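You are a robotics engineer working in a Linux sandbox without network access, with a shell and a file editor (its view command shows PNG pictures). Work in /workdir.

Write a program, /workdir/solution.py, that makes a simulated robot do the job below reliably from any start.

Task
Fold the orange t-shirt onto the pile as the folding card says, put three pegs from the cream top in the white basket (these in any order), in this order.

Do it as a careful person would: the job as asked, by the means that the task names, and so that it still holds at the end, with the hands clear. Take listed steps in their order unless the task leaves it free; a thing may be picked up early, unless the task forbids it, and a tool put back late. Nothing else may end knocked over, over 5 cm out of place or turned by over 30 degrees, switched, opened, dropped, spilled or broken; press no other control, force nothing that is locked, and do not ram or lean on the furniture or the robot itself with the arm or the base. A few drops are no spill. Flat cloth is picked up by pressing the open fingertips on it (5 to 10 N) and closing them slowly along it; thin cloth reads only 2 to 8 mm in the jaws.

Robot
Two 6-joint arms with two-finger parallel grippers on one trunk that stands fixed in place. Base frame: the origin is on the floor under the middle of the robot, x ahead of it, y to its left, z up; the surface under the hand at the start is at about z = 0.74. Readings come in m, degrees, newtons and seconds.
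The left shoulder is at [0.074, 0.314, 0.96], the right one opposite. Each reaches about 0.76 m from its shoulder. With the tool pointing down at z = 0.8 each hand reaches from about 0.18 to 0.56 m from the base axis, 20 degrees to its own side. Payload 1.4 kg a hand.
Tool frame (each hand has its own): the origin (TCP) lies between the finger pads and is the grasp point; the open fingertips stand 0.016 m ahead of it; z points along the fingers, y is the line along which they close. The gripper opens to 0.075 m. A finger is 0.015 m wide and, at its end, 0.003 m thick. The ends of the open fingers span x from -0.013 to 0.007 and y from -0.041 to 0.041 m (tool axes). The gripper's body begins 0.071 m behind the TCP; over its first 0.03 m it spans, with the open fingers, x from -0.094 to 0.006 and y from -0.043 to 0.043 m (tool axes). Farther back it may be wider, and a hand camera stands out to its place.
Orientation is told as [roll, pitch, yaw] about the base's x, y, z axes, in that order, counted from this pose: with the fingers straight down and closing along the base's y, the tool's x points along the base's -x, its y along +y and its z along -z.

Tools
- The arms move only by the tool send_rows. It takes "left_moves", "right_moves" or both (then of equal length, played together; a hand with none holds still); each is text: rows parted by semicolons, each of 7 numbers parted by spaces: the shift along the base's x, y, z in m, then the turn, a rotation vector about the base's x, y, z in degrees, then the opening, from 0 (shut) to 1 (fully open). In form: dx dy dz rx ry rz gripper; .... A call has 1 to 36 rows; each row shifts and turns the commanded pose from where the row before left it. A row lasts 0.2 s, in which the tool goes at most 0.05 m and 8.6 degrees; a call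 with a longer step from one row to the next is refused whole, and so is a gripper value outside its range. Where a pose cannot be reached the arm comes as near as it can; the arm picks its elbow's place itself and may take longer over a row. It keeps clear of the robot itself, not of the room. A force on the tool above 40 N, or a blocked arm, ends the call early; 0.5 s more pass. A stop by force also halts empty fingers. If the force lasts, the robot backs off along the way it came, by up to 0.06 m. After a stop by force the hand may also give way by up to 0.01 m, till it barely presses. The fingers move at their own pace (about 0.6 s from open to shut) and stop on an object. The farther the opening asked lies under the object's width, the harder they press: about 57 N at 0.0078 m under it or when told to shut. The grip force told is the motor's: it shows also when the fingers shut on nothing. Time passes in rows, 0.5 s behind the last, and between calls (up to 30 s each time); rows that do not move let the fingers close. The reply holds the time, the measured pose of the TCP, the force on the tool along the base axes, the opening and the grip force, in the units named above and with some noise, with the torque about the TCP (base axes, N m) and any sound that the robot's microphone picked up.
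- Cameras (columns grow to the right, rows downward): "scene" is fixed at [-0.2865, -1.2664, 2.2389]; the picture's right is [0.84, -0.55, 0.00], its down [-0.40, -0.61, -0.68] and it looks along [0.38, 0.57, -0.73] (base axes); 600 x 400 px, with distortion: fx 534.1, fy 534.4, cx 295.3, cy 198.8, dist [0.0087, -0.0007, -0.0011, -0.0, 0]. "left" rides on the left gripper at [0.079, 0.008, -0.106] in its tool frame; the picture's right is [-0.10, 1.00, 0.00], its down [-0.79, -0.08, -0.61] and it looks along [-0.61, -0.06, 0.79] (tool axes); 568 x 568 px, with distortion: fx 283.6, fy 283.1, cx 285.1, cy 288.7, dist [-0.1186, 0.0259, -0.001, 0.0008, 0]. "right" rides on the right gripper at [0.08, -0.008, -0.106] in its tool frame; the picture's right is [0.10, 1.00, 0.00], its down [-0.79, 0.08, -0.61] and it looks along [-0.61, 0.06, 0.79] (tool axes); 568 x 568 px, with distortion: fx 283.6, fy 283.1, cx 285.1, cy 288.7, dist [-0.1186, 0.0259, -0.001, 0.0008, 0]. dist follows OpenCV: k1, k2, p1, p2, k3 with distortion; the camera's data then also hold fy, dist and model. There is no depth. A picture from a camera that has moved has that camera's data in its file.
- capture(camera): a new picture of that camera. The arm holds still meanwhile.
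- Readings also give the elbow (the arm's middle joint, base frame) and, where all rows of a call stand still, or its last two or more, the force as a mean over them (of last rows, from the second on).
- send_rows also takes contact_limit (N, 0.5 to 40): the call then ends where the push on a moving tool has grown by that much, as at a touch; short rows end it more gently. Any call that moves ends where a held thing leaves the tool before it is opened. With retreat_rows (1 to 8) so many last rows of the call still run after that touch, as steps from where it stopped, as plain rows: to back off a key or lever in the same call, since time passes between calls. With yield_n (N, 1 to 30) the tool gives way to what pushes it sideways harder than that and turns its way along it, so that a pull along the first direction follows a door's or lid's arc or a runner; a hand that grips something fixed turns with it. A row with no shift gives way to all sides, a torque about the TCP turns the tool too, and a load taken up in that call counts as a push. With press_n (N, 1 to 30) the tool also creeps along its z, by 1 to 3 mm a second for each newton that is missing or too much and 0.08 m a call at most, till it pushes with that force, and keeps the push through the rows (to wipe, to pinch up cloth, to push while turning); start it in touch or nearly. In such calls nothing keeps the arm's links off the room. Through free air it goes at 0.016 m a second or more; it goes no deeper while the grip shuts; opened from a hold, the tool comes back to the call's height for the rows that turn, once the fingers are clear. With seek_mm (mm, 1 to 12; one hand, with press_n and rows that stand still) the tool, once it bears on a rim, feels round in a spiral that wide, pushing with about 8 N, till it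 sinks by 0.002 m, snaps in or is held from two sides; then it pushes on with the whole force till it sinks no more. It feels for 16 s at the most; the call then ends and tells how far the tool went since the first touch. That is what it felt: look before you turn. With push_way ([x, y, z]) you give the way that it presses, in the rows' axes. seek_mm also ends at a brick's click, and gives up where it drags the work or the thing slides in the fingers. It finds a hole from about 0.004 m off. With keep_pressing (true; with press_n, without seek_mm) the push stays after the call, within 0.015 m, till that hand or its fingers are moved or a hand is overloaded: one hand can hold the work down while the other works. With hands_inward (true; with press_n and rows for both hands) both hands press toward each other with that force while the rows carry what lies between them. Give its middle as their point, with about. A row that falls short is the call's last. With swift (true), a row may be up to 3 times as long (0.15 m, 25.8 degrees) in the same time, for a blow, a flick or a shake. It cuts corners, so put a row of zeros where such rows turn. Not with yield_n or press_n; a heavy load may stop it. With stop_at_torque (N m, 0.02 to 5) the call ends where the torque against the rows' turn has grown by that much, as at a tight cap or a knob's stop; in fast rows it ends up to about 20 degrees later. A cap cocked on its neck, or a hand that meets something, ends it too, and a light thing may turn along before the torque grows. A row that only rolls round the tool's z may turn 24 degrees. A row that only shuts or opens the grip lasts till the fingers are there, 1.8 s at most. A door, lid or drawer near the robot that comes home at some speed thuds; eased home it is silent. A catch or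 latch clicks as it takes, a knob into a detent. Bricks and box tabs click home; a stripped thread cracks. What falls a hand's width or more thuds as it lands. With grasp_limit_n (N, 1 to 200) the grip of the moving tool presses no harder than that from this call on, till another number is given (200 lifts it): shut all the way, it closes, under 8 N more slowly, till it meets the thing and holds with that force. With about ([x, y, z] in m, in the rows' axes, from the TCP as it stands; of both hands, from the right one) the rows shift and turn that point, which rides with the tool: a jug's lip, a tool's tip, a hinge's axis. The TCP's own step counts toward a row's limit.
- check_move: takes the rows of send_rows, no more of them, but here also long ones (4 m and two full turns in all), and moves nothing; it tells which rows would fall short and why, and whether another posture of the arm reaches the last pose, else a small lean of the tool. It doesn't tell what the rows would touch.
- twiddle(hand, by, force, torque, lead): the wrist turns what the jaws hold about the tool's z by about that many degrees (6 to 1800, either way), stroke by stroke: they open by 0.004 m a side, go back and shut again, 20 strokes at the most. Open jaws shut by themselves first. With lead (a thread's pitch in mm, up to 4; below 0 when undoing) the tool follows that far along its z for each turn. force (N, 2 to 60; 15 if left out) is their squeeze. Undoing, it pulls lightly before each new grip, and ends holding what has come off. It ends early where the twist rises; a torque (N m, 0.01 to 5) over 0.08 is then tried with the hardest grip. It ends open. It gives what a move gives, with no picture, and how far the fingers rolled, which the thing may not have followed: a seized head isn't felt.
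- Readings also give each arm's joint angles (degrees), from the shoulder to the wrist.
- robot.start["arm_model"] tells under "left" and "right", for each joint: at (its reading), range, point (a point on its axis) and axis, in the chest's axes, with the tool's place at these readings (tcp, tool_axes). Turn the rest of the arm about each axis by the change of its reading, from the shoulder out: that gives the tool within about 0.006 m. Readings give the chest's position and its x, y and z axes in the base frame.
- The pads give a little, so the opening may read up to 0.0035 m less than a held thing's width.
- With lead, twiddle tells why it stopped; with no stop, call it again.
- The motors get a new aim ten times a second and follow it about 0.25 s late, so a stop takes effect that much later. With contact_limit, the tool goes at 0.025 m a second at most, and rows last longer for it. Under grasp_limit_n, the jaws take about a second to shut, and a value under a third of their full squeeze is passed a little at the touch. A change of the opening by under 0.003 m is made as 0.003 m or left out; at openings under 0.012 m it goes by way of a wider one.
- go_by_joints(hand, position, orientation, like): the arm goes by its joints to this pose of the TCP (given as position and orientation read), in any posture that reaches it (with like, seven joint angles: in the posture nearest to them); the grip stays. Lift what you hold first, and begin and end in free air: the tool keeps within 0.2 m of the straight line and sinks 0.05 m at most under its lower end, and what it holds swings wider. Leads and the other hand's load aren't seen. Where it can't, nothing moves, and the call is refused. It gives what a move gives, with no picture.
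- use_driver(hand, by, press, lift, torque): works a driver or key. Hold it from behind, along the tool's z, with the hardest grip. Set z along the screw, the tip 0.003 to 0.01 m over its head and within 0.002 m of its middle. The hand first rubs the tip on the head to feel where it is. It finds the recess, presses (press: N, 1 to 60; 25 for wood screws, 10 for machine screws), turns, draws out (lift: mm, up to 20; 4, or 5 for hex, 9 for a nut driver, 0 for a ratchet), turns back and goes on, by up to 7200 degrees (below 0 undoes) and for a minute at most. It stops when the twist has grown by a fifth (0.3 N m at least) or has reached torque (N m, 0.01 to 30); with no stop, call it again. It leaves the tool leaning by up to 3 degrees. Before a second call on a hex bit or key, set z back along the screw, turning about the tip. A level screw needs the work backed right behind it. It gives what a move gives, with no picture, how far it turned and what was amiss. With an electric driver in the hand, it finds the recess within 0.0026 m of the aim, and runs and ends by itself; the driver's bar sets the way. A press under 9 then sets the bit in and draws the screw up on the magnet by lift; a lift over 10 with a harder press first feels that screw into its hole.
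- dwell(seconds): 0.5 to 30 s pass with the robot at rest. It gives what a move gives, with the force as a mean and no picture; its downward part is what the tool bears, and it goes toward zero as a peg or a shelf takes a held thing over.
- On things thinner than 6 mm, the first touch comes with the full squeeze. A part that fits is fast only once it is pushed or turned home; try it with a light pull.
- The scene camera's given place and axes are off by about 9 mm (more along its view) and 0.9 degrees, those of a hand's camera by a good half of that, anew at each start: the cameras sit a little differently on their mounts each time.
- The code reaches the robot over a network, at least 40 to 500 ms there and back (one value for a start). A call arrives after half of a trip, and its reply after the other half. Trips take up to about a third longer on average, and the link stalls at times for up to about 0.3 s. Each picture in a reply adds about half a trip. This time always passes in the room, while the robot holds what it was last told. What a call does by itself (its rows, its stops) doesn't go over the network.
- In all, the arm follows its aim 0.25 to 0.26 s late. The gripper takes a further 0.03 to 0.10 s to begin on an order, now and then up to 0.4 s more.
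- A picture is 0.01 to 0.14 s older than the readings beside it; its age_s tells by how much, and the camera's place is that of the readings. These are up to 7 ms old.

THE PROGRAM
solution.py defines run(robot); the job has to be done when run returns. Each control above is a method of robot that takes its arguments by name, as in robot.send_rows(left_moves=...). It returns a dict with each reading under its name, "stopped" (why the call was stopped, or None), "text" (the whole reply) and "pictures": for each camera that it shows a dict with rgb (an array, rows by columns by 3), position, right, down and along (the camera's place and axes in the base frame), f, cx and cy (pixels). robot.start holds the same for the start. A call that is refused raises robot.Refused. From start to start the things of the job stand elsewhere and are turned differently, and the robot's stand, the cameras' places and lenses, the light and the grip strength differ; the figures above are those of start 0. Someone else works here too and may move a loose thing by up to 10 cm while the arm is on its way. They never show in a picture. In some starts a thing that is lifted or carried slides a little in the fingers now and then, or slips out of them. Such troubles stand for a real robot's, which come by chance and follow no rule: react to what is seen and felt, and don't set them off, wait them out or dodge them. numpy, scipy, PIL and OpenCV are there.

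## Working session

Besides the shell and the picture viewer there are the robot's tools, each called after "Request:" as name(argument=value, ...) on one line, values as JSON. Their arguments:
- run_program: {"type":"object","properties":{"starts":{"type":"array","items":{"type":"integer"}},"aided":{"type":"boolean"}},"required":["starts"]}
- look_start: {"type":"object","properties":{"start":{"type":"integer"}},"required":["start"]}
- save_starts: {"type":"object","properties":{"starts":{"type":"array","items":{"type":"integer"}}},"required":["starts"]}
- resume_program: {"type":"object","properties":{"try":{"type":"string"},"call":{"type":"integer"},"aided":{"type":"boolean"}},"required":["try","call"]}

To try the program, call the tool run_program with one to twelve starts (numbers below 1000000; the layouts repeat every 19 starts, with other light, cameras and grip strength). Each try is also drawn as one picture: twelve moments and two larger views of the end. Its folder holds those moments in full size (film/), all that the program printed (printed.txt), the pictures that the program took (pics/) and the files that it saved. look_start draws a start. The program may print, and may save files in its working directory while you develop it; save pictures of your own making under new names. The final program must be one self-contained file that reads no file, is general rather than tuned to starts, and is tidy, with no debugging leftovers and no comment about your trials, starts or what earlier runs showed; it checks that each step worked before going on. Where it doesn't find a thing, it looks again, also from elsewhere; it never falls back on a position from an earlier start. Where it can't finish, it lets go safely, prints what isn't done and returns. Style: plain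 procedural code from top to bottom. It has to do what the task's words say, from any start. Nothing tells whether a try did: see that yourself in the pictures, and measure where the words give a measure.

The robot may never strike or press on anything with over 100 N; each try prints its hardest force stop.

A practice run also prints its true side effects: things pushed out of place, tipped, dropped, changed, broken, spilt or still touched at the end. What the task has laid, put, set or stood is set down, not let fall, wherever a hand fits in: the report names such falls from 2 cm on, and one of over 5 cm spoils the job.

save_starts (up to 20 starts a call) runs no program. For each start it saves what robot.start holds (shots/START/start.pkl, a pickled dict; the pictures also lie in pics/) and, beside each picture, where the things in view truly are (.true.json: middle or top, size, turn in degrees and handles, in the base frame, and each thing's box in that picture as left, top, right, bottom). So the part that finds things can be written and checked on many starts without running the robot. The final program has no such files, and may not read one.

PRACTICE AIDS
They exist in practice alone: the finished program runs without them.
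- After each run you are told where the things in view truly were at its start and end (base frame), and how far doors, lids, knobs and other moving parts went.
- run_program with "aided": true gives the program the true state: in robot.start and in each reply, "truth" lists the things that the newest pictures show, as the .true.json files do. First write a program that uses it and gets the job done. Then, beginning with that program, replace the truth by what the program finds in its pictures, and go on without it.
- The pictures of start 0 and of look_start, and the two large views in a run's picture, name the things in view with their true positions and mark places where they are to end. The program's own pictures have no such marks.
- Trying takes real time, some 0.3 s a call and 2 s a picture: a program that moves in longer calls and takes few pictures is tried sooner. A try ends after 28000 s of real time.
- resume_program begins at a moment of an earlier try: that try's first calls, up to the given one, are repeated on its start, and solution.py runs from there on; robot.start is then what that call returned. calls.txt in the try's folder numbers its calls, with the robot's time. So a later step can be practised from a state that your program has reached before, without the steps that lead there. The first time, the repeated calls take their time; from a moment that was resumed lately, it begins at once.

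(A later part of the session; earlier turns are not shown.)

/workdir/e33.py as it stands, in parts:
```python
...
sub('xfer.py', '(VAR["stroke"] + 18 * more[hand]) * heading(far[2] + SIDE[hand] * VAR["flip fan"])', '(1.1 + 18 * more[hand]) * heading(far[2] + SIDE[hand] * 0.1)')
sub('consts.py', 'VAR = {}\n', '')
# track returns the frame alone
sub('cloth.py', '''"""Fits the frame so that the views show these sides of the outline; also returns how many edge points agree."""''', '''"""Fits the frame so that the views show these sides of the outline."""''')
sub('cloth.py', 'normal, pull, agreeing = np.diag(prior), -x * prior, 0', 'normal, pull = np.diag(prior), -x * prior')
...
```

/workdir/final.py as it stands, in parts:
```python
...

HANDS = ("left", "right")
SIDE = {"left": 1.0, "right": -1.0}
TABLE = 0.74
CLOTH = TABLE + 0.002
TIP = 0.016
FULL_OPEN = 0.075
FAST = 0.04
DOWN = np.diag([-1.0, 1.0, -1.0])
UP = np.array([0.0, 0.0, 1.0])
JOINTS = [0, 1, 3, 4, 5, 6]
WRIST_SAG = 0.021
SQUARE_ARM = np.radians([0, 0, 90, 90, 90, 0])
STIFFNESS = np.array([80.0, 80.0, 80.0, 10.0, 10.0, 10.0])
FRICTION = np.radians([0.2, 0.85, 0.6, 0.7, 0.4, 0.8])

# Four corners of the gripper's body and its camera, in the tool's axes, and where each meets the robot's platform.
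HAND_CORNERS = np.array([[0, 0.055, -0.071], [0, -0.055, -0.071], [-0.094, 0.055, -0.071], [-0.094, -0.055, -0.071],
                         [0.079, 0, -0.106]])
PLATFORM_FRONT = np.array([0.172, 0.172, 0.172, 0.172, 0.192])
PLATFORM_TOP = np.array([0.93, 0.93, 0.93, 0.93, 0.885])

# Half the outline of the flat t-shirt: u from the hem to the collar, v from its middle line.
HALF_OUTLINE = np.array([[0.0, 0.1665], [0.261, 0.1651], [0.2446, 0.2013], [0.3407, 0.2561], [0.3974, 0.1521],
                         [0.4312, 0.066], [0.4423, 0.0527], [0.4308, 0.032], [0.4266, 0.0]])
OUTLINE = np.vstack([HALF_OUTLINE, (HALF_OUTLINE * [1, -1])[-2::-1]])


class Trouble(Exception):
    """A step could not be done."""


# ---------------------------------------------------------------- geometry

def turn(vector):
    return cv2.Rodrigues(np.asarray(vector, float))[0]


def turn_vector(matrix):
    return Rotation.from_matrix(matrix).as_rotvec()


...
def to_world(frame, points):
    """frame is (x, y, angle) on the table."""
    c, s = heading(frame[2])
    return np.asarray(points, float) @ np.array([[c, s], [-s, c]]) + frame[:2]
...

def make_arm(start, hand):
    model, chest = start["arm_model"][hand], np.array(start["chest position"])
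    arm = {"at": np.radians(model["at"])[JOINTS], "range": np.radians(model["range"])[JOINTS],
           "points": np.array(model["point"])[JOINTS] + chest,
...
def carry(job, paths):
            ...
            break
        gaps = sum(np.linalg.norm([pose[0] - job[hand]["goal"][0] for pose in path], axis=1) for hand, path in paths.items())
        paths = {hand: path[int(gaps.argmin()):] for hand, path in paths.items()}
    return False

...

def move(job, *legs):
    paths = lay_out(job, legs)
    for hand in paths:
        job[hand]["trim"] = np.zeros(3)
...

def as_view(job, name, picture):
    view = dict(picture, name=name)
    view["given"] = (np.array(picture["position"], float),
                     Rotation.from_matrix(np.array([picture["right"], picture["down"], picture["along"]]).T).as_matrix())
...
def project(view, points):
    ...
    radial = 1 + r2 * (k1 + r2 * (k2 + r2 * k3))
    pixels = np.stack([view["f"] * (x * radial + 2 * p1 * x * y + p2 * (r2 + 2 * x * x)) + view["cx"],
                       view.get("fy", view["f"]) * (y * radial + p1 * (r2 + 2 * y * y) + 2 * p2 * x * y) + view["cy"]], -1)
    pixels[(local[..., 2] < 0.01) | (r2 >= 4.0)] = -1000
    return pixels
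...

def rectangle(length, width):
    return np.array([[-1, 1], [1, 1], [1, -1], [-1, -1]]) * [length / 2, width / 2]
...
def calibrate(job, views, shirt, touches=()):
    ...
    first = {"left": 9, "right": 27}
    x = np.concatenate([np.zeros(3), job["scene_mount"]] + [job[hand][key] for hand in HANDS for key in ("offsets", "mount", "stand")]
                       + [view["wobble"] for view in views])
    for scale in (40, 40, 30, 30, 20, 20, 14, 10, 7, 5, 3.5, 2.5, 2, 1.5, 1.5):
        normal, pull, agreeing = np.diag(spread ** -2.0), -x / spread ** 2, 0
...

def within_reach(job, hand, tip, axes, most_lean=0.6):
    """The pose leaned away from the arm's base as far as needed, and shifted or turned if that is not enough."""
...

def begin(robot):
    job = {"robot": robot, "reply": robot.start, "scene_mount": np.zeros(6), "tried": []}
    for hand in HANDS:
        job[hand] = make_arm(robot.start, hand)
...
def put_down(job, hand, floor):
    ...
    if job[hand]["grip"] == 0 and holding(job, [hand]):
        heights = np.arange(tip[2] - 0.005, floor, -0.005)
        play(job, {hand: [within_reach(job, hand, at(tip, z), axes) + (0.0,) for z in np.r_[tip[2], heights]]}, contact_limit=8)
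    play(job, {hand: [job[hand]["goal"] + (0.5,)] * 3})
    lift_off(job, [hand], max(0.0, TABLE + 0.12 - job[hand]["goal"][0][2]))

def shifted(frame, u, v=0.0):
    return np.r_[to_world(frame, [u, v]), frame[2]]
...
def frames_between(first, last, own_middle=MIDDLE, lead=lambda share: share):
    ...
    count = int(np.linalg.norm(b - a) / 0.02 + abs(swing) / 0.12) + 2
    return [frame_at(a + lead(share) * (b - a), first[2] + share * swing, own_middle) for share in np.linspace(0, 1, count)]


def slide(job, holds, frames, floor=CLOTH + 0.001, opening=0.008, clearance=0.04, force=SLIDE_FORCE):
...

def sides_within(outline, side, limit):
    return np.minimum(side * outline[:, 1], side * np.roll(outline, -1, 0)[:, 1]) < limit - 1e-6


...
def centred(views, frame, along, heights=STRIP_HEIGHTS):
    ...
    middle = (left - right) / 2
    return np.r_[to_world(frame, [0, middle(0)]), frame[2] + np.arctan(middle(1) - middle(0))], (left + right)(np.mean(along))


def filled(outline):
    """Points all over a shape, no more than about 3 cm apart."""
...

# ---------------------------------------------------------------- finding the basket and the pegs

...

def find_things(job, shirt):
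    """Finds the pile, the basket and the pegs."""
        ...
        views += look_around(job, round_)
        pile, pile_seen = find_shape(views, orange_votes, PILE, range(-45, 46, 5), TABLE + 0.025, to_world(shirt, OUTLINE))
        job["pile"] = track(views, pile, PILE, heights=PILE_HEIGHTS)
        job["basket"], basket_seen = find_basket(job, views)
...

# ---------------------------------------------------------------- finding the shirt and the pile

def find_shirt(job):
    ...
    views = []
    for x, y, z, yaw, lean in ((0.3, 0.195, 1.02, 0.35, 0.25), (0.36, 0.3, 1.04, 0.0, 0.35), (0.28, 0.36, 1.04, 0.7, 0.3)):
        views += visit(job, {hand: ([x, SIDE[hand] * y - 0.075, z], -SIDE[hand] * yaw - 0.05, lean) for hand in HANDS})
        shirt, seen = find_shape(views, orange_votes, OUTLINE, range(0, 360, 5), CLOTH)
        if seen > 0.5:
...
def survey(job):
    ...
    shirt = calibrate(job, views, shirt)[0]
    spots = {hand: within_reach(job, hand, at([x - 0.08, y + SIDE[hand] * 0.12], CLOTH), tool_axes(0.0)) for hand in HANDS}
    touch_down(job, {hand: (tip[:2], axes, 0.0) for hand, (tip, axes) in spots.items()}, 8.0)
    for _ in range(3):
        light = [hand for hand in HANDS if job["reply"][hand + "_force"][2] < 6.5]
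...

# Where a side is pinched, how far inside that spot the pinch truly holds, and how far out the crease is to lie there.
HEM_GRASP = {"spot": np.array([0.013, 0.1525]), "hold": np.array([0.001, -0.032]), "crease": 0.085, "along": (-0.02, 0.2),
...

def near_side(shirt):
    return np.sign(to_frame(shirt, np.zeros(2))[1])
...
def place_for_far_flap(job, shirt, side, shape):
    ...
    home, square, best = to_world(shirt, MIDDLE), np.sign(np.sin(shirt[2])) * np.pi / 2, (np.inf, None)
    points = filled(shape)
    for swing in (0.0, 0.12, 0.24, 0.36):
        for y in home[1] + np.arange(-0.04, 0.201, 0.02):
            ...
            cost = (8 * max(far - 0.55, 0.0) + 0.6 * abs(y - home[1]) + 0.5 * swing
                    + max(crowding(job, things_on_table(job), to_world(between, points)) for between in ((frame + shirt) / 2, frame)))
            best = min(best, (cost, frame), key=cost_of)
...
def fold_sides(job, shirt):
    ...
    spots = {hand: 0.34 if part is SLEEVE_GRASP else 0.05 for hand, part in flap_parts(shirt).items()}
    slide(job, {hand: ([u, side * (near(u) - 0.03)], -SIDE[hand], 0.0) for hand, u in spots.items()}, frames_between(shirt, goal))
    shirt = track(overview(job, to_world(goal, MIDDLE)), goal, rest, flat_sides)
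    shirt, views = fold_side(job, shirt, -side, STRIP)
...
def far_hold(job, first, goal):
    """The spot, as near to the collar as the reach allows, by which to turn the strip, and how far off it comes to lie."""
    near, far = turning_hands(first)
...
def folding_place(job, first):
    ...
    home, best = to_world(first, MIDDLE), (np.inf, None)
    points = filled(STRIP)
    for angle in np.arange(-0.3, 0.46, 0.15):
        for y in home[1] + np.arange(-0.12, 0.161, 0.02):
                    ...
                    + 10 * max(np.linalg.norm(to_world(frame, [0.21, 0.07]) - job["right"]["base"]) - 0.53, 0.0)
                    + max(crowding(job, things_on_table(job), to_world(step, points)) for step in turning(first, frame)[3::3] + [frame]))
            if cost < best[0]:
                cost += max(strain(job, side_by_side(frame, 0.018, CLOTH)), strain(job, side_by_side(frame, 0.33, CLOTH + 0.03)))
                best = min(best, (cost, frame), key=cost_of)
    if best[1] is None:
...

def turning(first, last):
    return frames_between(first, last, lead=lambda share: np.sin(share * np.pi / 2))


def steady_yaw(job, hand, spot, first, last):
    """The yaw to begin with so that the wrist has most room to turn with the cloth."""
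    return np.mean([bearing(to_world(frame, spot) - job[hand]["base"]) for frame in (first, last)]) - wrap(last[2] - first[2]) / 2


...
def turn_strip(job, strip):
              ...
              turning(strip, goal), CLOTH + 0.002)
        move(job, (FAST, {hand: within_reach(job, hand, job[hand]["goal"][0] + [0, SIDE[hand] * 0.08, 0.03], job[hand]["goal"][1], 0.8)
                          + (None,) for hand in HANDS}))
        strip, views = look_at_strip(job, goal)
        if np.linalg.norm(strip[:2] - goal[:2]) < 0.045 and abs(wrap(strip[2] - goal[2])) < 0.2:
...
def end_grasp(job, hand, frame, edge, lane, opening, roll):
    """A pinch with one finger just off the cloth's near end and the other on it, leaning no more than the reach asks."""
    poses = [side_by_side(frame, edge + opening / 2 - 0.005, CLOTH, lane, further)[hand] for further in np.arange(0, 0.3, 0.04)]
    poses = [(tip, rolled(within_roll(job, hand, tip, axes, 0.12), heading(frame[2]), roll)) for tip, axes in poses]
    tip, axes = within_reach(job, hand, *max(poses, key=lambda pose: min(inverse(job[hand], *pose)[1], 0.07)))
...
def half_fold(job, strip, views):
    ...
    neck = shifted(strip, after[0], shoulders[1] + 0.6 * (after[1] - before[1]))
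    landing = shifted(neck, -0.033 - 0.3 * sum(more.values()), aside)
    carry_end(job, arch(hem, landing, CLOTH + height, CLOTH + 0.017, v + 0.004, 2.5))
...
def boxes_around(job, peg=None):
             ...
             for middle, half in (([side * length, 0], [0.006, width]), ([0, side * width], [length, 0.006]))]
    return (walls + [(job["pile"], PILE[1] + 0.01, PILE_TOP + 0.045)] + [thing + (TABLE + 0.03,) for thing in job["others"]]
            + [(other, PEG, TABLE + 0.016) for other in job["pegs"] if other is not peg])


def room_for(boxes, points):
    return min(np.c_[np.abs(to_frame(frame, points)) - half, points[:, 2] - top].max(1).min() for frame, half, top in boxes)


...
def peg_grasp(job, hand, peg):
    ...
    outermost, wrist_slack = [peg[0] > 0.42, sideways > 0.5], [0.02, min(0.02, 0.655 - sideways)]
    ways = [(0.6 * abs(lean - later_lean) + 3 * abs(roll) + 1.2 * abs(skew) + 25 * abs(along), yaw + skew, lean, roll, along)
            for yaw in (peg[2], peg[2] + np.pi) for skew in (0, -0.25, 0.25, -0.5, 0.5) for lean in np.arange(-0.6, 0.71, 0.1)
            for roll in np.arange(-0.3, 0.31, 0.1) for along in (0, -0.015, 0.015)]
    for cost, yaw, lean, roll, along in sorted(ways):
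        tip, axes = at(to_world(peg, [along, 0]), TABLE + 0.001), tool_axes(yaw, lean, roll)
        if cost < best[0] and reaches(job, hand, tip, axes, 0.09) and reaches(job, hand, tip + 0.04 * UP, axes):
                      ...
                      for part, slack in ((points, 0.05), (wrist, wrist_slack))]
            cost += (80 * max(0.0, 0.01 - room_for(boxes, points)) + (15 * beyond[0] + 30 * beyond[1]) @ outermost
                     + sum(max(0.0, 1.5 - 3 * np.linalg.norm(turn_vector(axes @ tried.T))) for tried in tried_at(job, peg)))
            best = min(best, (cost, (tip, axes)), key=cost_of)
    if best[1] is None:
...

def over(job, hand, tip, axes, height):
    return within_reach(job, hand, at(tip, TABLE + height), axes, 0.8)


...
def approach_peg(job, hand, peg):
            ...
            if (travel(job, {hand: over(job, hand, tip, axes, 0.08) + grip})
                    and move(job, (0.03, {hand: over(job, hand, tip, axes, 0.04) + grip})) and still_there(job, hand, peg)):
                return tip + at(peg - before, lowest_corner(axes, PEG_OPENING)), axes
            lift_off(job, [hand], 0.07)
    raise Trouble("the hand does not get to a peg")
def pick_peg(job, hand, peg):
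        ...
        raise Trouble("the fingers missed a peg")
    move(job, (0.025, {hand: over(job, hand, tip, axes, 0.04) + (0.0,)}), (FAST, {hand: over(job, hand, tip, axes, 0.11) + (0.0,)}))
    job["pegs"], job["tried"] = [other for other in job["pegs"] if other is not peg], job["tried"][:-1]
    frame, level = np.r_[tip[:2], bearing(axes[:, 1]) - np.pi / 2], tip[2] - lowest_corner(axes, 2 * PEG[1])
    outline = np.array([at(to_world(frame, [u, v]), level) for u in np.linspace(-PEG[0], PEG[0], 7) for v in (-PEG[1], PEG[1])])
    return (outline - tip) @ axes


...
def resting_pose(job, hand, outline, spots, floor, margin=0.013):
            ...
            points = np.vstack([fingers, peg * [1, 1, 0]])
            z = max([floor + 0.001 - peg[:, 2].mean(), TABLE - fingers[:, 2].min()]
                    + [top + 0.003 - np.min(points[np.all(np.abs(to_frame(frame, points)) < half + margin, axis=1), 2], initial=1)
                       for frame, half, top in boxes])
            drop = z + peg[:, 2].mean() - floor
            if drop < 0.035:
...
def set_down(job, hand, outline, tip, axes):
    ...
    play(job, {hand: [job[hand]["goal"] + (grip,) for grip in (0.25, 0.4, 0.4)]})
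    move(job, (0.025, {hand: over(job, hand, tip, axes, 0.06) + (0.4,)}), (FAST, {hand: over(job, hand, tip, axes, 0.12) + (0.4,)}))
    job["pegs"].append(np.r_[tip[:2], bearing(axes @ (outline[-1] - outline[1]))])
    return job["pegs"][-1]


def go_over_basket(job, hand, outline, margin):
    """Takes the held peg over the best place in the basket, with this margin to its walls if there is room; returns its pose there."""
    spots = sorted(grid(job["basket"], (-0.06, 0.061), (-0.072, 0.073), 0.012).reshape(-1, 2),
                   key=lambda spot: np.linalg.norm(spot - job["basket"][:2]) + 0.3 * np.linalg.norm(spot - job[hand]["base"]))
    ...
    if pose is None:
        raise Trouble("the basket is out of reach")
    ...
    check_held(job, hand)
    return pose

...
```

```bash
cd /workdir && cat > e35.py <<'E'
from ed import *
# ---- core
s = open('core.py').read()
s = '''"""Folds the orange t-shirt onto the pile as the folding card says, then puts the three pegs into the white basket.

The shirt lies on its front. Its sides are folded in, its hem is laid over its shoulders, and the packet is turned over
onto the pile, which is drawn within both hands' reach for that and then pushed back. The shirt's known outline serves
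to calibrate the arms and the cameras, so that all poses below are true ones, of the fingertips, in metres and radians.
A frame is (x, y, angle) on the table; u and v are the coordinates in it.
"""
''' + s
open('core.py', 'w').write(s)
sub('core.py', '''    """frame is (x, y, angle) on the table."""
''', '')
sub('core.py', '''        gaps = sum(np.linalg.norm([pose[0] - job[hand]["goal"][0] for pose in path], axis=1) for hand, path in paths.items())
''', '''        gaps = sum(np.linalg.norm([pose[0] - job[hand]["goal"][0] for pose in path], axis=1)
                   for hand, path in paths.items())
''')
sub('core.py', '''    pixels = np.stack([view["f"] * (x * radial + 2 * p1 * x * y + p2 * (r2 + 2 * x * x)) + view["cx"],
                       view.get("fy", view["f"]) * (y * radial + p1 * (r2 + 2 * y * y) + 2 * p2 * x * y) + view["cy"]], -1)
''', '''    column = view["f"] * (x * radial + 2 * p1 * x * y + p2 * (r2 + 2 * x * x)) + view["cx"]
    row = view.get("fy", view["f"]) * (y * radial + p1 * (r2 + 2 * y * y) + 2 * p2 * x * y) + view["cy"]
    pixels = np.stack([column, row], -1)
''')
sub('core.py', '''    x = np.concatenate([np.zeros(3), job["scene_mount"]] + [job[hand][key] for hand in HANDS for key in ("offsets", "mount", "stand")]
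''', '''    x = np.concatenate([np.zeros(3), job["scene_mount"]]
                       + [job[hand][key] for hand in HANDS for key in ("offsets", "mount", "stand")]
''')
sub('core.py', '''def within_reach(job, hand, tip, axes, most_lean=0.6):''', '''# ---------------------------------------------------------------- getting about

def within_reach(job, hand, tip, axes, most_lean=0.6):''')
sub('core.py', '''def begin(robot):
''', '''def begin(robot):
    """The record of all that is known about the robot and the table; the steps add to it."""
''')
sub('core.py', '''def move(job, *legs):
''', '''def move(job, *legs):
    """Moves the hands in straight lines, leg by leg; tells whether they got through."""
''')
sub('core.py', '''def make_arm(start, hand):
''', '''def make_arm(start, hand):
    """An arm's geometry, its calibration and the state of its commands."""
''')
sub('core.py', '''def as_view(job, name, picture):
''', '''def as_view(job, name, picture):
    """A picture together with its camera's calibrated place."""
''')
# ---- cloth
sub('cloth.py', '''        heights = np.arange(tip[2] - 0.005, floor, -0.005)
        play(job, {hand: [within_reach(job, hand, at(tip, z), axes) + (0.0,) for z in np.r_[tip[2], heights]]}, contact_limit=8)
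''', '''        heights = np.r_[tip[2], np.arange(tip[2] - 0.005, floor, -0.005)]
        play(job, {hand: [within_reach(job, hand, at(tip, z), axes) + (0.0,) for z in heights]}, contact_limit=8)
''')
sub('cloth.py', '''    return [frame_at(a + lead(share) * (b - a), first[2] + share * swing, own_middle) for share in np.linspace(0, 1, count)]
''', '''    return [frame_at(a + lead(share) * (b - a), first[2] + share * swing, own_middle)
            for share in np.linspace(0, 1, count)]
''')
sub('cloth.py', '''    return np.r_[to_world(frame, [0, middle(0)]), frame[2] + np.arctan(middle(1) - middle(0))], (left + right)(np.mean(along))
''', '''    angle = frame[2] + np.arctan(middle(1) - middle(0))
    return np.r_[to_world(frame, [0, middle(0)]), angle], (left + right)(np.mean(along))
''')
sub('cloth.py', '''def filled(outline):''', '''# ---------------------------------------------------------------- choosing places

def filled(outline):''')
sub('cloth.py', '''def sides_within(outline, side, limit):
''', '''def sides_within(outline, side, limit):
    """Which sides of a clipped outline are the cloth's own edges."""
''')
# ---- see
sub('see.py', '''        pile, pile_seen = find_shape(views, orange_votes, PILE, range(-45, 46, 5), TABLE + 0.025, to_world(shirt, OUTLINE))
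''', '''        pile, pile_seen = find_pile(views, to_world(shirt, OUTLINE))
''')
sub('see.py', '''def find_things(job, shirt):''', '''def find_pile(views, shirt_outline):
    """The pile's rough frame, its collar pointing away from the robot, and how well it is seen."""
    return find_shape(views, orange_votes, PILE, range(-45, 46, 5), TABLE + 0.025, shirt_outline)


def find_things(job, shirt):''')
sub('see.py', 'finding the basket and the pegs', 'finding the pile, the basket and the pegs')
sub('xfer.py', '''        found, seen = find_shape([view], orange_votes, PILE, range(-45, 46, 5), TABLE + 0.025,
                                 None if packet is None else to_world(packet, PACKET))
''', '''        found, seen = find_pile([view], None if packet is None else to_world(packet, PACKET))
''')
# ---- fold
sub('fold.py', 'finding the shirt and the pile', 'finding the shirt')
sub('fold.py', '''    for x, y, z, yaw, lean in ((0.3, 0.195, 1.02, 0.35, 0.25), (0.36, 0.3, 1.04, 0.0, 0.35), (0.28, 0.36, 1.04, 0.7, 0.3)):
''', '''    for x, y, z, yaw, lean in ((0.3, 0.195, 1.02, 0.35, 0.25), (0.36, 0.3, 1.04, 0.0, 0.35),
                               (0.28, 0.36, 1.04, 0.7, 0.3)):
''')
sub('fold.py', '''    spots = {hand: within_reach(job, hand, at([x - 0.08, y + SIDE[hand] * 0.12], CLOTH), tool_axes(0.0)) for hand in HANDS}
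''', '''    spots = {hand: within_reach(job, hand, at([x - 0.08, y + SIDE[hand] * 0.12], CLOTH), tool_axes(0.0))
             for hand in HANDS}
''')
s = open('fold.py').read(); a = s.index('# Where a side is pinched'); b = s.index('def near_side')
s = s[:a] + '''# For the hem's corner and the sleeve's tip:
#   spot, inward, slants: where to pinch, which way to move in where that fails, and the yaws to try, best first
#   hold, least: how far from the spot the pinch truly holds the cloth, and how wide the jaws then read at least
#   along: the stretch of the shirt's length that this part covers
#   crease, near, slanted: how far out the crease is to lie, and how much farther on the near side and per slant
#   rest, mirror: how high the fingers let go, and how far they turn a slanted pinch back on the way
HEM_GRASP = {"spot": np.array([0.013, 0.1525]), "inward": np.array([0.0, -1.0]), "slants": (0.0, 0.2, -0.2, 0.4, -0.4),
             "hold": np.array([0.001, -0.032]), "least": 0.002, "along": (-0.02, 0.2),
             "crease": 0.085, "near": 0.006, "slanted": 0.0, "rest": 0.007, "mirror": 2.0}
SLEEVE_GRASP = {"spot": np.array([0.3335, 0.2385]), "inward": np.array([-0.7, -0.7]),
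                "slants": (0.28, 0.0, 0.5, -0.26, 0.7, -0.52),
                "hold": np.array([0.003, -0.0385]), "least": THINNEST, "along": (0.24, 0.44),
                "crease": 0.098, "near": 0.0, "slanted": 0.035, "rest": 0.016, "mirror": 0.0}


''' + s[b:]
open('fold.py', 'w').write(s)
sub('fold.py', '''    points = filled(shape)
''', '''    points, things = filled(shape), things_on_table(job)
''')
sub('fold.py', '''max(crowding(job, things_on_table(job), to_world(between, points)) for between in ((frame + shirt) / 2, frame)))''',
    '''max(crowding(job, things, to_world(step, points)) for step in ((frame + shirt) / 2, frame)))''')
sub('fold.py', '''    slide(job, {hand: ([u, side * (near(u) - 0.03)], -SIDE[hand], 0.0) for hand, u in spots.items()}, frames_between(shirt, goal))
''', '''    holds = {hand: ([u, side * (near(u) - 0.03)], -SIDE[hand], 0.0) for hand, u in spots.items()}
    slide(job, holds, frames_between(shirt, goal))
''')
# ---- half
sub('half.py', '''"""The spot, as near to the collar as the reach allows, by which to turn the strip, and how far off it comes to lie."""''',
    '''"""The spot near the collar by which to turn the strip, and how far from the arm's base it comes to lie."""''')
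sub('half.py', '''    points = filled(STRIP)
''', '''    points, things = filled(STRIP), things_on_table(job)
''')
sub('half.py', '''max(crowding(job, things_on_table(job), to_world(step, points)) for step in turning(first, frame)[3::3] + [frame]))''',
    '''max(crowding(job, things, to_world(step, points)) for step in turning(first, frame)[3::3] + [frame]))''')
sub('half.py', '''                cost += max(strain(job, side_by_side(frame, 0.018, CLOTH)), strain(job, side_by_side(frame, 0.33, CLOTH + 0.03)))
''', '''                cost += max(strain(job, side_by_side(frame, u, z)) for u, z in ((0.018, CLOTH), (0.33, CLOTH + 0.03)))
''')
sub('half.py', '''    return np.mean([bearing(to_world(frame, spot) - job[hand]["base"]) for frame in (first, last)]) - wrap(last[2] - first[2]) / 2
''', '''    outward = np.mean([bearing(to_world(frame, spot) - job[hand]["base"]) for frame in (first, last)])
    return outward - wrap(last[2] - first[2]) / 2
''')
sub('half.py', '''        move(job, (FAST, {hand: within_reach(job, hand, job[hand]["goal"][0] + [0, SIDE[hand] * 0.08, 0.03], job[hand]["goal"][1], 0.8)
                          + (None,) for hand in HANDS}))
''', '''        apart = {hand: (job[hand]["goal"][0] + [0, SIDE[hand] * 0.08, 0.03], job[hand]["goal"][1]) for hand in HANDS}
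        move(job, (FAST, {hand: within_reach(job, hand, *pose, 0.8) + (None,) for hand, pose in apart.items()}))
''')
sub('half.py', '''    poses = [side_by_side(frame, edge + opening / 2 - 0.005, CLOTH, lane, further)[hand] for further in np.arange(0, 0.3, 0.04)]
''', '''    u = edge + opening / 2 - 0.005
    poses = [side_by_side(frame, u, CLOTH, lane, further)[hand] for further in np.arange(0, 0.3, 0.04)]
''')
sub('half.py', '''def turning(first, last):
''', '''def turning(first, last):
    """Frames that turn the strip evenly and shift it mostly at the beginning."""
''')
# ---- xfer
sub('xfer.py', '''        count += sum(35 < area < 300 and min(left, top) > 0 and left + width < mask.shape[1] and top + height < mask.shape[0]
                     for left, top, width, height, area in cv2.connectedComponentsWithStats(mask)[2][1:])
''', '''        areas = cv2.connectedComponentsWithStats(mask)[2][1:, cv2.CC_STAT_AREA]
        count += np.sum((35 < areas) & (areas < 300))
''')
sub('xfer.py', '''    return cheapest([np.array([x, y, np.pi + angle]) for x in np.arange(0.36, 0.51, 0.01) for y in np.arange(-0.16, 0.17, 0.01)],
                    lambda place: 4 * abs(place[1] - wanted) + 1.5 * place[0],
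''', '''    places = [np.array([x, y, np.pi + angle]) for x in np.arange(0.36, 0.51, 0.01) for y in np.arange(-0.16, 0.17, 0.01)]
    return cheapest(places, lambda place: 4 * abs(place[1] - wanted) + 1.5 * place[0],
''')
sub('xfer.py', '''        return (0.3 * np.linalg.norm(place[:2] - home[:2]) + 0.2 * abs(place[2] - home[2]) + 0.12 * next_push(place, home)[2] ** 2
                + 0.8 * max(twist - 0.4, 0.0) + 10 * max(0.228 - near, 0.0) + 6 * max(far - 0.6, 0.0) + 12 * max(far - 0.7, 0.0)
''', '''        return (0.3 * np.linalg.norm(place[:2] - home[:2]) + 0.2 * abs(place[2] - home[2])
                + 0.12 * next_push(place, home)[2] ** 2 + 0.8 * max(twist - 0.4, 0.0)
                + 10 * max(0.228 - near, 0.0) + 6 * max(far - 0.6, 0.0) + 12 * max(far - 0.7, 0.0)
''')
sub('xfer.py', '''        return (crowding(job, [(packet, PACKET[1] + 0.02)], to_world(place, points))
                + max(crowding(job, things, to_world(home + share * (place - home), points)) for share in (0.2, 0.4, 0.7, 1.0)))

    place = cheapest([np.array([x, y, home[2] + swing]) for x in np.arange(0.35, 0.51, 0.015) for y in np.arange(-0.36, -0.05, 0.01)
                      for swing in np.arange(-0.075, 0.46, 0.075)], awkward, crowded)
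''', '''        way = [home + share * (place - home) for share in (0.2, 0.4, 0.7, 1.0)]
        return (crowding(job, [(packet, PACKET[1] + 0.02)], to_world(place, points))
                + max(crowding(job, things, to_world(step, points)) for step in way))

    places = [np.array([x, y, home[2] + swing]) for x in np.arange(0.35, 0.51, 0.015)
              for y in np.arange(-0.36, -0.05, 0.01) for swing in np.arange(-0.075, 0.46, 0.075)]
    return cheapest(places, awkward, crowded)
''')
s = open('xfer.py').read(); a = s.index('    say("laying place"'); b = s.index('    return place\n', a) + len('    return place\n')
open('xfer.py', 'w').write(s[:a] + s[b:])
sub('xfer.py', '''        slide(job, {"right": (CENTRE, yaw, 0.0)}, frames_between(job["pile"], np.r_[goal[:2], job["pile"][2] + swing], CENTRE),
              PILE_TOP + 0.001, 0.07, 0.05, 8.0)
''', '''        frames = frames_between(job["pile"], np.r_[goal[:2], job["pile"][2] + swing], CENTRE)
        slide(job, {"right": (CENTRE, yaw, 0.0)}, frames, PILE_TOP + 0.001, opening=0.07, clearance=0.05, force=8.0)
''')
sub('xfer.py', '''        lengths.append(below[sample(view, orange_mask(view), points, (left[2] + right[2]) / 2 - below).any(1).argmin(), 0])
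''', '''        cloth = sample(view, orange_mask(view), points, (left[2] + right[2]) / 2 - below)
        lengths.append(below[cloth.any(1).argmin(), 0])
''')
sub('xfer.py', '''    carry_end(job, [(shifted(first, 0.3 * z), CLOTH + z, min(v + 0.03 * z, taut)) for z in np.linspace(0.016, high - CLOTH, 11)])
''', '''    carry_end(job, [(shifted(first, 0.3 * z), CLOTH + z, min(v + 0.03 * z, taut))
                    for z in np.linspace(0.016, high - CLOTH, 11)])
''')
sub('xfer.py', '''    stations = ([(pile, 0.03, 0.1)] + [(pile, 0.03 * share, lows[0] + share * (0.016 - lows[0])) for share in (1, 0.67, 0.33)]
                + [(frame, 0.0, low) for frame, low in zip(frames, lows)] + [(frames[-1], 0.025, 0.018), (frames[-1], 0.03, 0.1)])
    ways = [[(at(to_world(frame, spot + [0, off]), TABLE + z), tool_axes(frame[2] + yaw, lean)) for frame, off, z in stations]
            for yaw, lean in ((np.pi / 2, -0.3), (-np.pi / 2, 0.66))]
''', '''    stations = ([(pile, 0.03, 0.1)]
                + [(pile, 0.03 * share, lows[0] + share * (0.016 - lows[0])) for share in (1, 0.67, 0.33)]
                + [(frame, 0.0, low) for frame, low in zip(frames, lows)]
                + [(frames[-1], 0.025, 0.018), (frames[-1], 0.03, 0.1)])
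    ways = [[(at(to_world(frame, spot + [0, off]), TABLE + z), tool_axes(frame[2] + yaw, lean))
             for frame, off, z in stations] for yaw, lean in ((np.pi / 2, -0.3), (-np.pi / 2, 0.66))]
''')
sub('xfer.py', '''        pat(job, "right", job["pile"], [[0, -0.05], [0, 0], [0, 0.05], [-0.075, 0.045], [-0.075, -0.045], [0.07, -0.045], [0.07, 0.045]],
            PILE_TOP + 0.002)
''', '''        pat_flat(job, "right")
''')
func('xfer.py', 'pat', '''def pat_flat(job, hand):
    """Presses the shirt on the pile down with the open fingertips, across its middle and near its corners."""
    pile, legs = job["pile"], []
    for spot in ([0, -0.05], [0, 0], [0, 0.05], [-0.075, 0.045], [-0.075, -0.045], [0.07, -0.045], [0.07, 0.045]):
        tip, axes = within_reach(job, hand, at(to_world(pile, spot), PILE_TOP + 0.002), tool_axes(pile[2]))
        above = within_reach(job, hand, tip + 0.055 * UP, axes) + (0.7,)
        legs += [(FAST, {hand: above}), (0.02, {hand: (tip, axes, 0.7)}), (FAST, {}), (FAST, {hand: above})]
    move(job, *legs)
''')
# ---- pegs
sub('pegs.py', '''    return (walls + [(job["pile"], PILE[1] + 0.01, PILE_TOP + 0.045)] + [thing + (TABLE + 0.03,) for thing in job["others"]]
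''', '''    return (walls + [(job["pile"], PILE[1] + 0.01, PILE_TOP + 0.045)]
            + [thing + (TABLE + 0.03,) for thing in job["others"]]
''')
sub('pegs.py', '''    return min(np.c_[np.abs(to_frame(frame, points)) - half, points[:, 2] - top].max(1).min() for frame, half, top in boxes)
''', '''    """How far these points stay clear of the boxes."""
    return min(np.c_[np.abs(to_frame(frame, points)) - half, points[:, 2] - top].max(1).min()
               for frame, half, top in boxes)
''')
sub('pegs.py', '''    ways = [(0.6 * abs(lean - later_lean) + 3 * abs(roll) + 1.2 * abs(skew) + 25 * abs(along), yaw + skew, lean, roll, along)
            for yaw in (peg[2], peg[2] + np.pi) for skew in (0, -0.25, 0.25, -0.5, 0.5) for lean in np.arange(-0.6, 0.71, 0.1)
            for roll in np.arange(-0.3, 0.31, 0.1) for along in (0, -0.015, 0.015)]
''', '''    ways = [(0.6 * abs(lean - later_lean) + 3 * abs(roll) + 1.2 * abs(skew) + 25 * abs(along),
             yaw + skew, lean, roll, along)
            for yaw in (peg[2], peg[2] + np.pi) for skew in (0, -0.25, 0.25, -0.5, 0.5)
            for lean in np.arange(-0.6, 0.71, 0.1) for roll in np.arange(-0.3, 0.31, 0.1) for along in (0, -0.015, 0.015)]
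''')
sub('pegs.py', '''            cost += (80 * max(0.0, 0.01 - room_for(boxes, points)) + (15 * beyond[0] + 30 * beyond[1]) @ outermost
                     + sum(max(0.0, 1.5 - 3 * np.linalg.norm(turn_vector(axes @ tried.T))) for tried in tried_at(job, peg)))
''', '''            differences = [np.linalg.norm(turn_vector(axes @ tried.T)) for tried in tried_at(job, peg)]
            cost += (80 * max(0.0, 0.01 - room_for(boxes, points)) + (15 * beyond[0] + 30 * beyond[1]) @ outermost
                     + sum(max(0.0, 1.5 - 3 * difference) for difference in differences))
''')
sub('pegs.py', '''                    and move(job, (0.03, {hand: over(job, hand, tip, axes, 0.04) + grip})) and still_there(job, hand, peg)):
''', '''                    and move(job, (0.03, {hand: over(job, hand, tip, axes, 0.04) + grip}))
                    and still_there(job, hand, peg)):
''')
sub('pegs.py', '''    move(job, (0.025, {hand: over(job, hand, tip, axes, 0.04) + (0.0,)}), (FAST, {hand: over(job, hand, tip, axes, 0.11) + (0.0,)}))
''', '''    move(job, (0.025, {hand: over(job, hand, tip, axes, 0.04) + (0.0,)}),
         (FAST, {hand: over(job, hand, tip, axes, 0.11) + (0.0,)}))
''')
sub('pegs.py', '''    outline = np.array([at(to_world(frame, [u, v]), level) for u in np.linspace(-PEG[0], PEG[0], 7) for v in (-PEG[1], PEG[1])])
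''', '''    outline = np.array([at(to_world(frame, [u, v]), level)
                        for u in np.linspace(-PEG[0], PEG[0], 7) for v in (-PEG[1], PEG[1])])
''')
sub('pegs.py', '''            z = max([floor + 0.001 - peg[:, 2].mean(), TABLE - fingers[:, 2].min()]
                    + [top + 0.003 - np.min(points[np.all(np.abs(to_frame(frame, points)) < half + margin, axis=1), 2], initial=1)
                       for frame, half, top in boxes])
''', '''            z = max(floor + 0.001 - peg[:, 2].mean(), TABLE - fingers[:, 2].min())
            for frame, half, top in boxes:
                above = points[np.all(np.abs(to_frame(frame, points)) < half + margin, axis=1)]
                z = max(z, top + 0.003 - np.min(above[:, 2], initial=1))
''')
sub('pegs.py', '''    move(job, (0.025, {hand: over(job, hand, tip, axes, 0.06) + (0.4,)}), (FAST, {hand: over(job, hand, tip, axes, 0.12) + (0.4,)}))
''', '''    move(job, (0.025, {hand: over(job, hand, tip, axes, 0.06) + (0.4,)}),
         (FAST, {hand: over(job, hand, tip, axes, 0.12) + (0.4,)}))
''')
func('pegs.py', 'go_over_basket', '''def go_over_basket(job, hand, outline, margin):
    """Takes the held peg over the best place in the basket, if possible this far off its walls; returns the pose there."""
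    basket, base = job["basket"], job[hand]["base"]
    spots = sorted(grid(basket, (-0.06, 0.061), (-0.072, 0.073), 0.012).reshape(-1, 2),
                   key=lambda spot: np.linalg.norm(spot - basket[:2]) + 0.3 * np.linalg.norm(spot - base))
    pose = (resting_pose(job, hand, outline, spots, BASKET_FLOOR, margin)
            or resting_pose(job, hand, outline, spots, BASKET_FLOOR))
    if pose is None:
        raise Trouble("the basket is out of reach")
    travel(job, {hand: over(job, hand, *pose, 0.12) + (0.0,)})
    check_held(job, hand)
    return pose
''')
sub('pegs.py', '''    y = to_world(job["first"], MIDDLE)[1] if "first" in job else 0.0
    travel(job, {hand: within_reach(job, hand, np.array([0.28, y / 2 + SIDE[hand] * 0.37, 0.98]), tool_axes(0.0)) + (1.0,) for hand in hands})
''', '''    """Takes the open hands up and out of each other's way."""
    y = to_world(job["first"], MIDDLE)[1] if "first" in job else 0.0
    travel(job, {hand: within_reach(job, hand, np.array([0.28, y / 2 + SIDE[hand] * 0.37, 0.98]), tool_axes(0.0)) + (1.0,)
                 for hand in hands})
''')
sub('pegs.py', '''    spots = [np.array([x, y]) for x in np.arange(max(job["edge"] + 0.09, 0.3), 0.48, 0.03) for y in np.arange(-0.12, 0.13, 0.03)]
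''', '''    spots = [np.array([x, y]) for x in np.arange(max(job["edge"] + 0.09, 0.3), 0.48, 0.03)
             for y in np.arange(-0.12, 0.13, 0.03)]
''')
sub('pegs.py', '''def over(job, hand, tip, axes, height):
''', '''def over(job, hand, tip, axes, height):
    """The pose so high over the table at this place."""
''')
# ---- move the general helpers to where they belong
def cut(file, name):
    s = open(file).read(); a = s.index('def ' + name + '('); b = s.index('\n\n\n', a) + 3
    open(file, 'w').write(s[:a] + s[b:]); return s[a:b]
helpers = cut('pegs.py', 'over') + cut('pegs.py', 'park')
sub('core.py', 'def begin(robot):', helpers + 'def begin(robot):')
sub('cloth.py', 'def shifted(frame', cut('xfer.py', 'free_hands') + 'def shifted(frame')
s = open('cloth.py').read(); open('cloth.py', 'w').write(s + '\n\n' + cut('xfer.py', 'cheapest').rstrip('\n') + '\n')
printing = cut('xfer.py', 'print_patches')
sub('xfer.py', 'def check_print(job):', printing + 'def check_print(job):')
# ---- all constants at the top
s = open('core.py').read(); a = s.index('HANDS = ('); b = s.index('class Trouble')
s = s[:a] + '''HANDS = ("left", "right")
SIDE = {"left": 1.0, "right": -1.0}
UP = np.array([0.0, 0.0, 1.0])
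DOWN = np.diag([-1.0, 1.0, -1.0])

# The arms: the joints that move, a posture to reckon from, and how the soft joints give and stick.
JOINTS = [0, 1, 3, 4, 5, 6]
SQUARE_ARM = np.radians([0, 0, 90, 90, 90, 0])
STIFFNESS = np.array([80.0, 80.0, 80.0, 10.0, 10.0, 10.0])
FRICTION = np.radians([0.2, 0.85, 0.6, 0.7, 0.4, 0.8])
WRIST_SAG = 0.021
FAST = 0.04

# The grippers: how far the fingertips stand ahead of the TCP, openings in m and forces in N.
TIP = 0.016
FULL_OPEN = 0.075
PINCH = 0.036
PEG_OPENING = 0.042
THINNEST = 0.0012
PINCH_FORCE = 7.0
SLIDE_FORCE = 4.5

# Four corners of the gripper's body and its camera, in the tool's axes, and where each meets the robot's platform.
HAND_CORNERS = np.array([[0, 0.055, -0.071], [0, -0.055, -0.071], [-0.094, 0.055, -0.071], [-0.094, -0.055, -0.071],
                         [0.079, 0, -0.106]])
PLATFORM_FRONT = np.array([0.172, 0.172, 0.172, 0.172, 0.192])
PLATFORM_TOP = np.array([0.93, 0.93, 0.93, 0.93, 0.885])

# Heights; a pair gives that of an edge which faces the camera and that of one which faces away.
TABLE = 0.74
CLOTH = TABLE + 0.002
PILE_TOP = TABLE + 0.042
BASKET_FLOOR = TABLE + 0.004
BASKET_RIM = TABLE + 0.05
STRIP_HEIGHTS = (TABLE + 0.004, TABLE + 0.006)
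PACKET_HEIGHTS = (TABLE + 0.007, TABLE + 0.016)
PILE_HEIGHTS = (TABLE + 0.010, TABLE + 0.032)

# The t-shirt, flat and with its sides folded in to a strip: u from the hem to the collar, v from its middle line.
HALF_OUTLINE = np.array([[0.0, 0.1665], [0.261, 0.1651], [0.2446, 0.2013], [0.3407, 0.2561], [0.3974, 0.1521],
                         [0.4312, 0.066], [0.4423, 0.0527], [0.4308, 0.032], [0.4266, 0.0]])
OUTLINE = np.vstack([HALF_OUTLINE, (HALF_OUTLINE * [1, -1])[-2::-1]])
HALF_STRIP = np.vstack([[[0.0, 0.085], [0.42, 0.096]], HALF_OUTLINE[5:]])
STRIP = np.vstack([HALF_STRIP, (HALF_STRIP * [1, -1])[-2::-1]])
MIDDLE = np.array([0.22, 0.0])
NECK = HALF_OUTLINE[-1]
HALF_WIDTH = 0.09
LANE = 0.06

# The folded t-shirt, the pile and the basket about their centres, and a peg's half length and half width.
CENTRE = np.zeros(2)
CORNERS = np.array([[-1, 1], [1, 1], [1, -1], [-1, -1]])
PACKET = CORNERS * [0.11, 0.094]
PILE = CORNERS * [0.1145, 0.0945]
BASKET = CORNERS * [0.0975, 0.1075]
PEG = np.array([0.036, 0.0085])


''' + s[b:]
open('core.py', 'w').write(s); open('consts.py', 'w').write('')
cut('core.py', 'rectangle')
E
python3 e35.py && python3 strip.py final.py && cat > lint.py <<'E'
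import ast,sys,builtins
src=open(sys.argv[1]).read(); T=ast.parse(src)
top={n.name for n in T.body if isinstance(n,(ast.FunctionDef,ast.ClassDef))}|{t.id for n in T.body if isinstance(n,ast.Assign) for t in n.targets}|{'cv2','np','Rotation'}
used={n.id for n in ast.walk(T) if isinstance(n,ast.Name) and isinstance(n.ctx,ast.Load)}
print('unused top',top-used)
for f in T.body:
    if isinstance(f,ast.FunctionDef):
        st={n.id for n in ast.walk(f) if isinstance(n,ast.Name) and isinstance(n.ctx,ast.Store)}|{a.arg for n in ast.walk(f) if isinstance(n,ast.arguments) for a in n.args+([n.vararg] if n.vararg else [])+([n.kwarg] if n.kwarg else [])}|{n.name for n in ast.walk(f) if isinstance(n,(ast.FunctionDef,ast.ExceptHandler)) and n is not f and n.name}
        ld={n.id for n in ast.walk(f) if isinstance(n,ast.Name) and isinstance(n.ctx,ast.Load)}
        if st-ld-{'_'}: print(f.name,'unused',st-ld-{'_'})
        if ld-st-top-set(dir(builtins)): print(f.name,'UNDEFINED',ld-st-top-set(dir(builtins)))
        if st&top: print(f.name,'shadows',st&top)
print('long',[(i+1,len(l)) for i,l in enumerate(src.split('\n')) if len(l)>122])
E
python3 lint.py final.py; wc final.py
sed -e 's/-0.033 - 0.3/-0.032 - 0.3/; s/-PILE\[1, 0\] - 0.032/-PILE[1, 0] - 0.028/; s/shifted(pile, 0.058/shifted(pile, 0.063/' final.py > /tmp/f0.py
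(python3 replay.py /tmp/f0.py runs/032_start114 runs/032_start116 runs/032_start117 &  python3 replay.py /tmp/f0.py runs/032_start120 runs/032_start130 runs/032_start138; wait) 2>&1 | sort
```

```text
unused top {'run'}
touch_down shadows {'clearance'}
pinch shadows {'clearance'}
slide shadows {'clearance'}
long [(1258, 123), (1793, 123)]
 1902 12576 95648 final.py
runs/032_start114 249 of 249 worst (np.float64(0.0), 249) 794fd875 cpu 36
runs/032_start116 261 of 261 worst (np.float64(0.0), 261) fb6b127e cpu 66
runs/032_start117 251 of 251 worst (np.float64(0.0), 251) d86470a1 cpu 26
runs/032_start120 233 of 233 worst (np.float64(0.0), 233) 28b9e05e cpu 28
runs/032_start130 251 of 251 worst (np.float64(0.0), 251) 0764ba58 cpu 28
runs/032_start138 298 of 298 worst (np.float64(0.0), 298) 99d3e892 cpu 98
```

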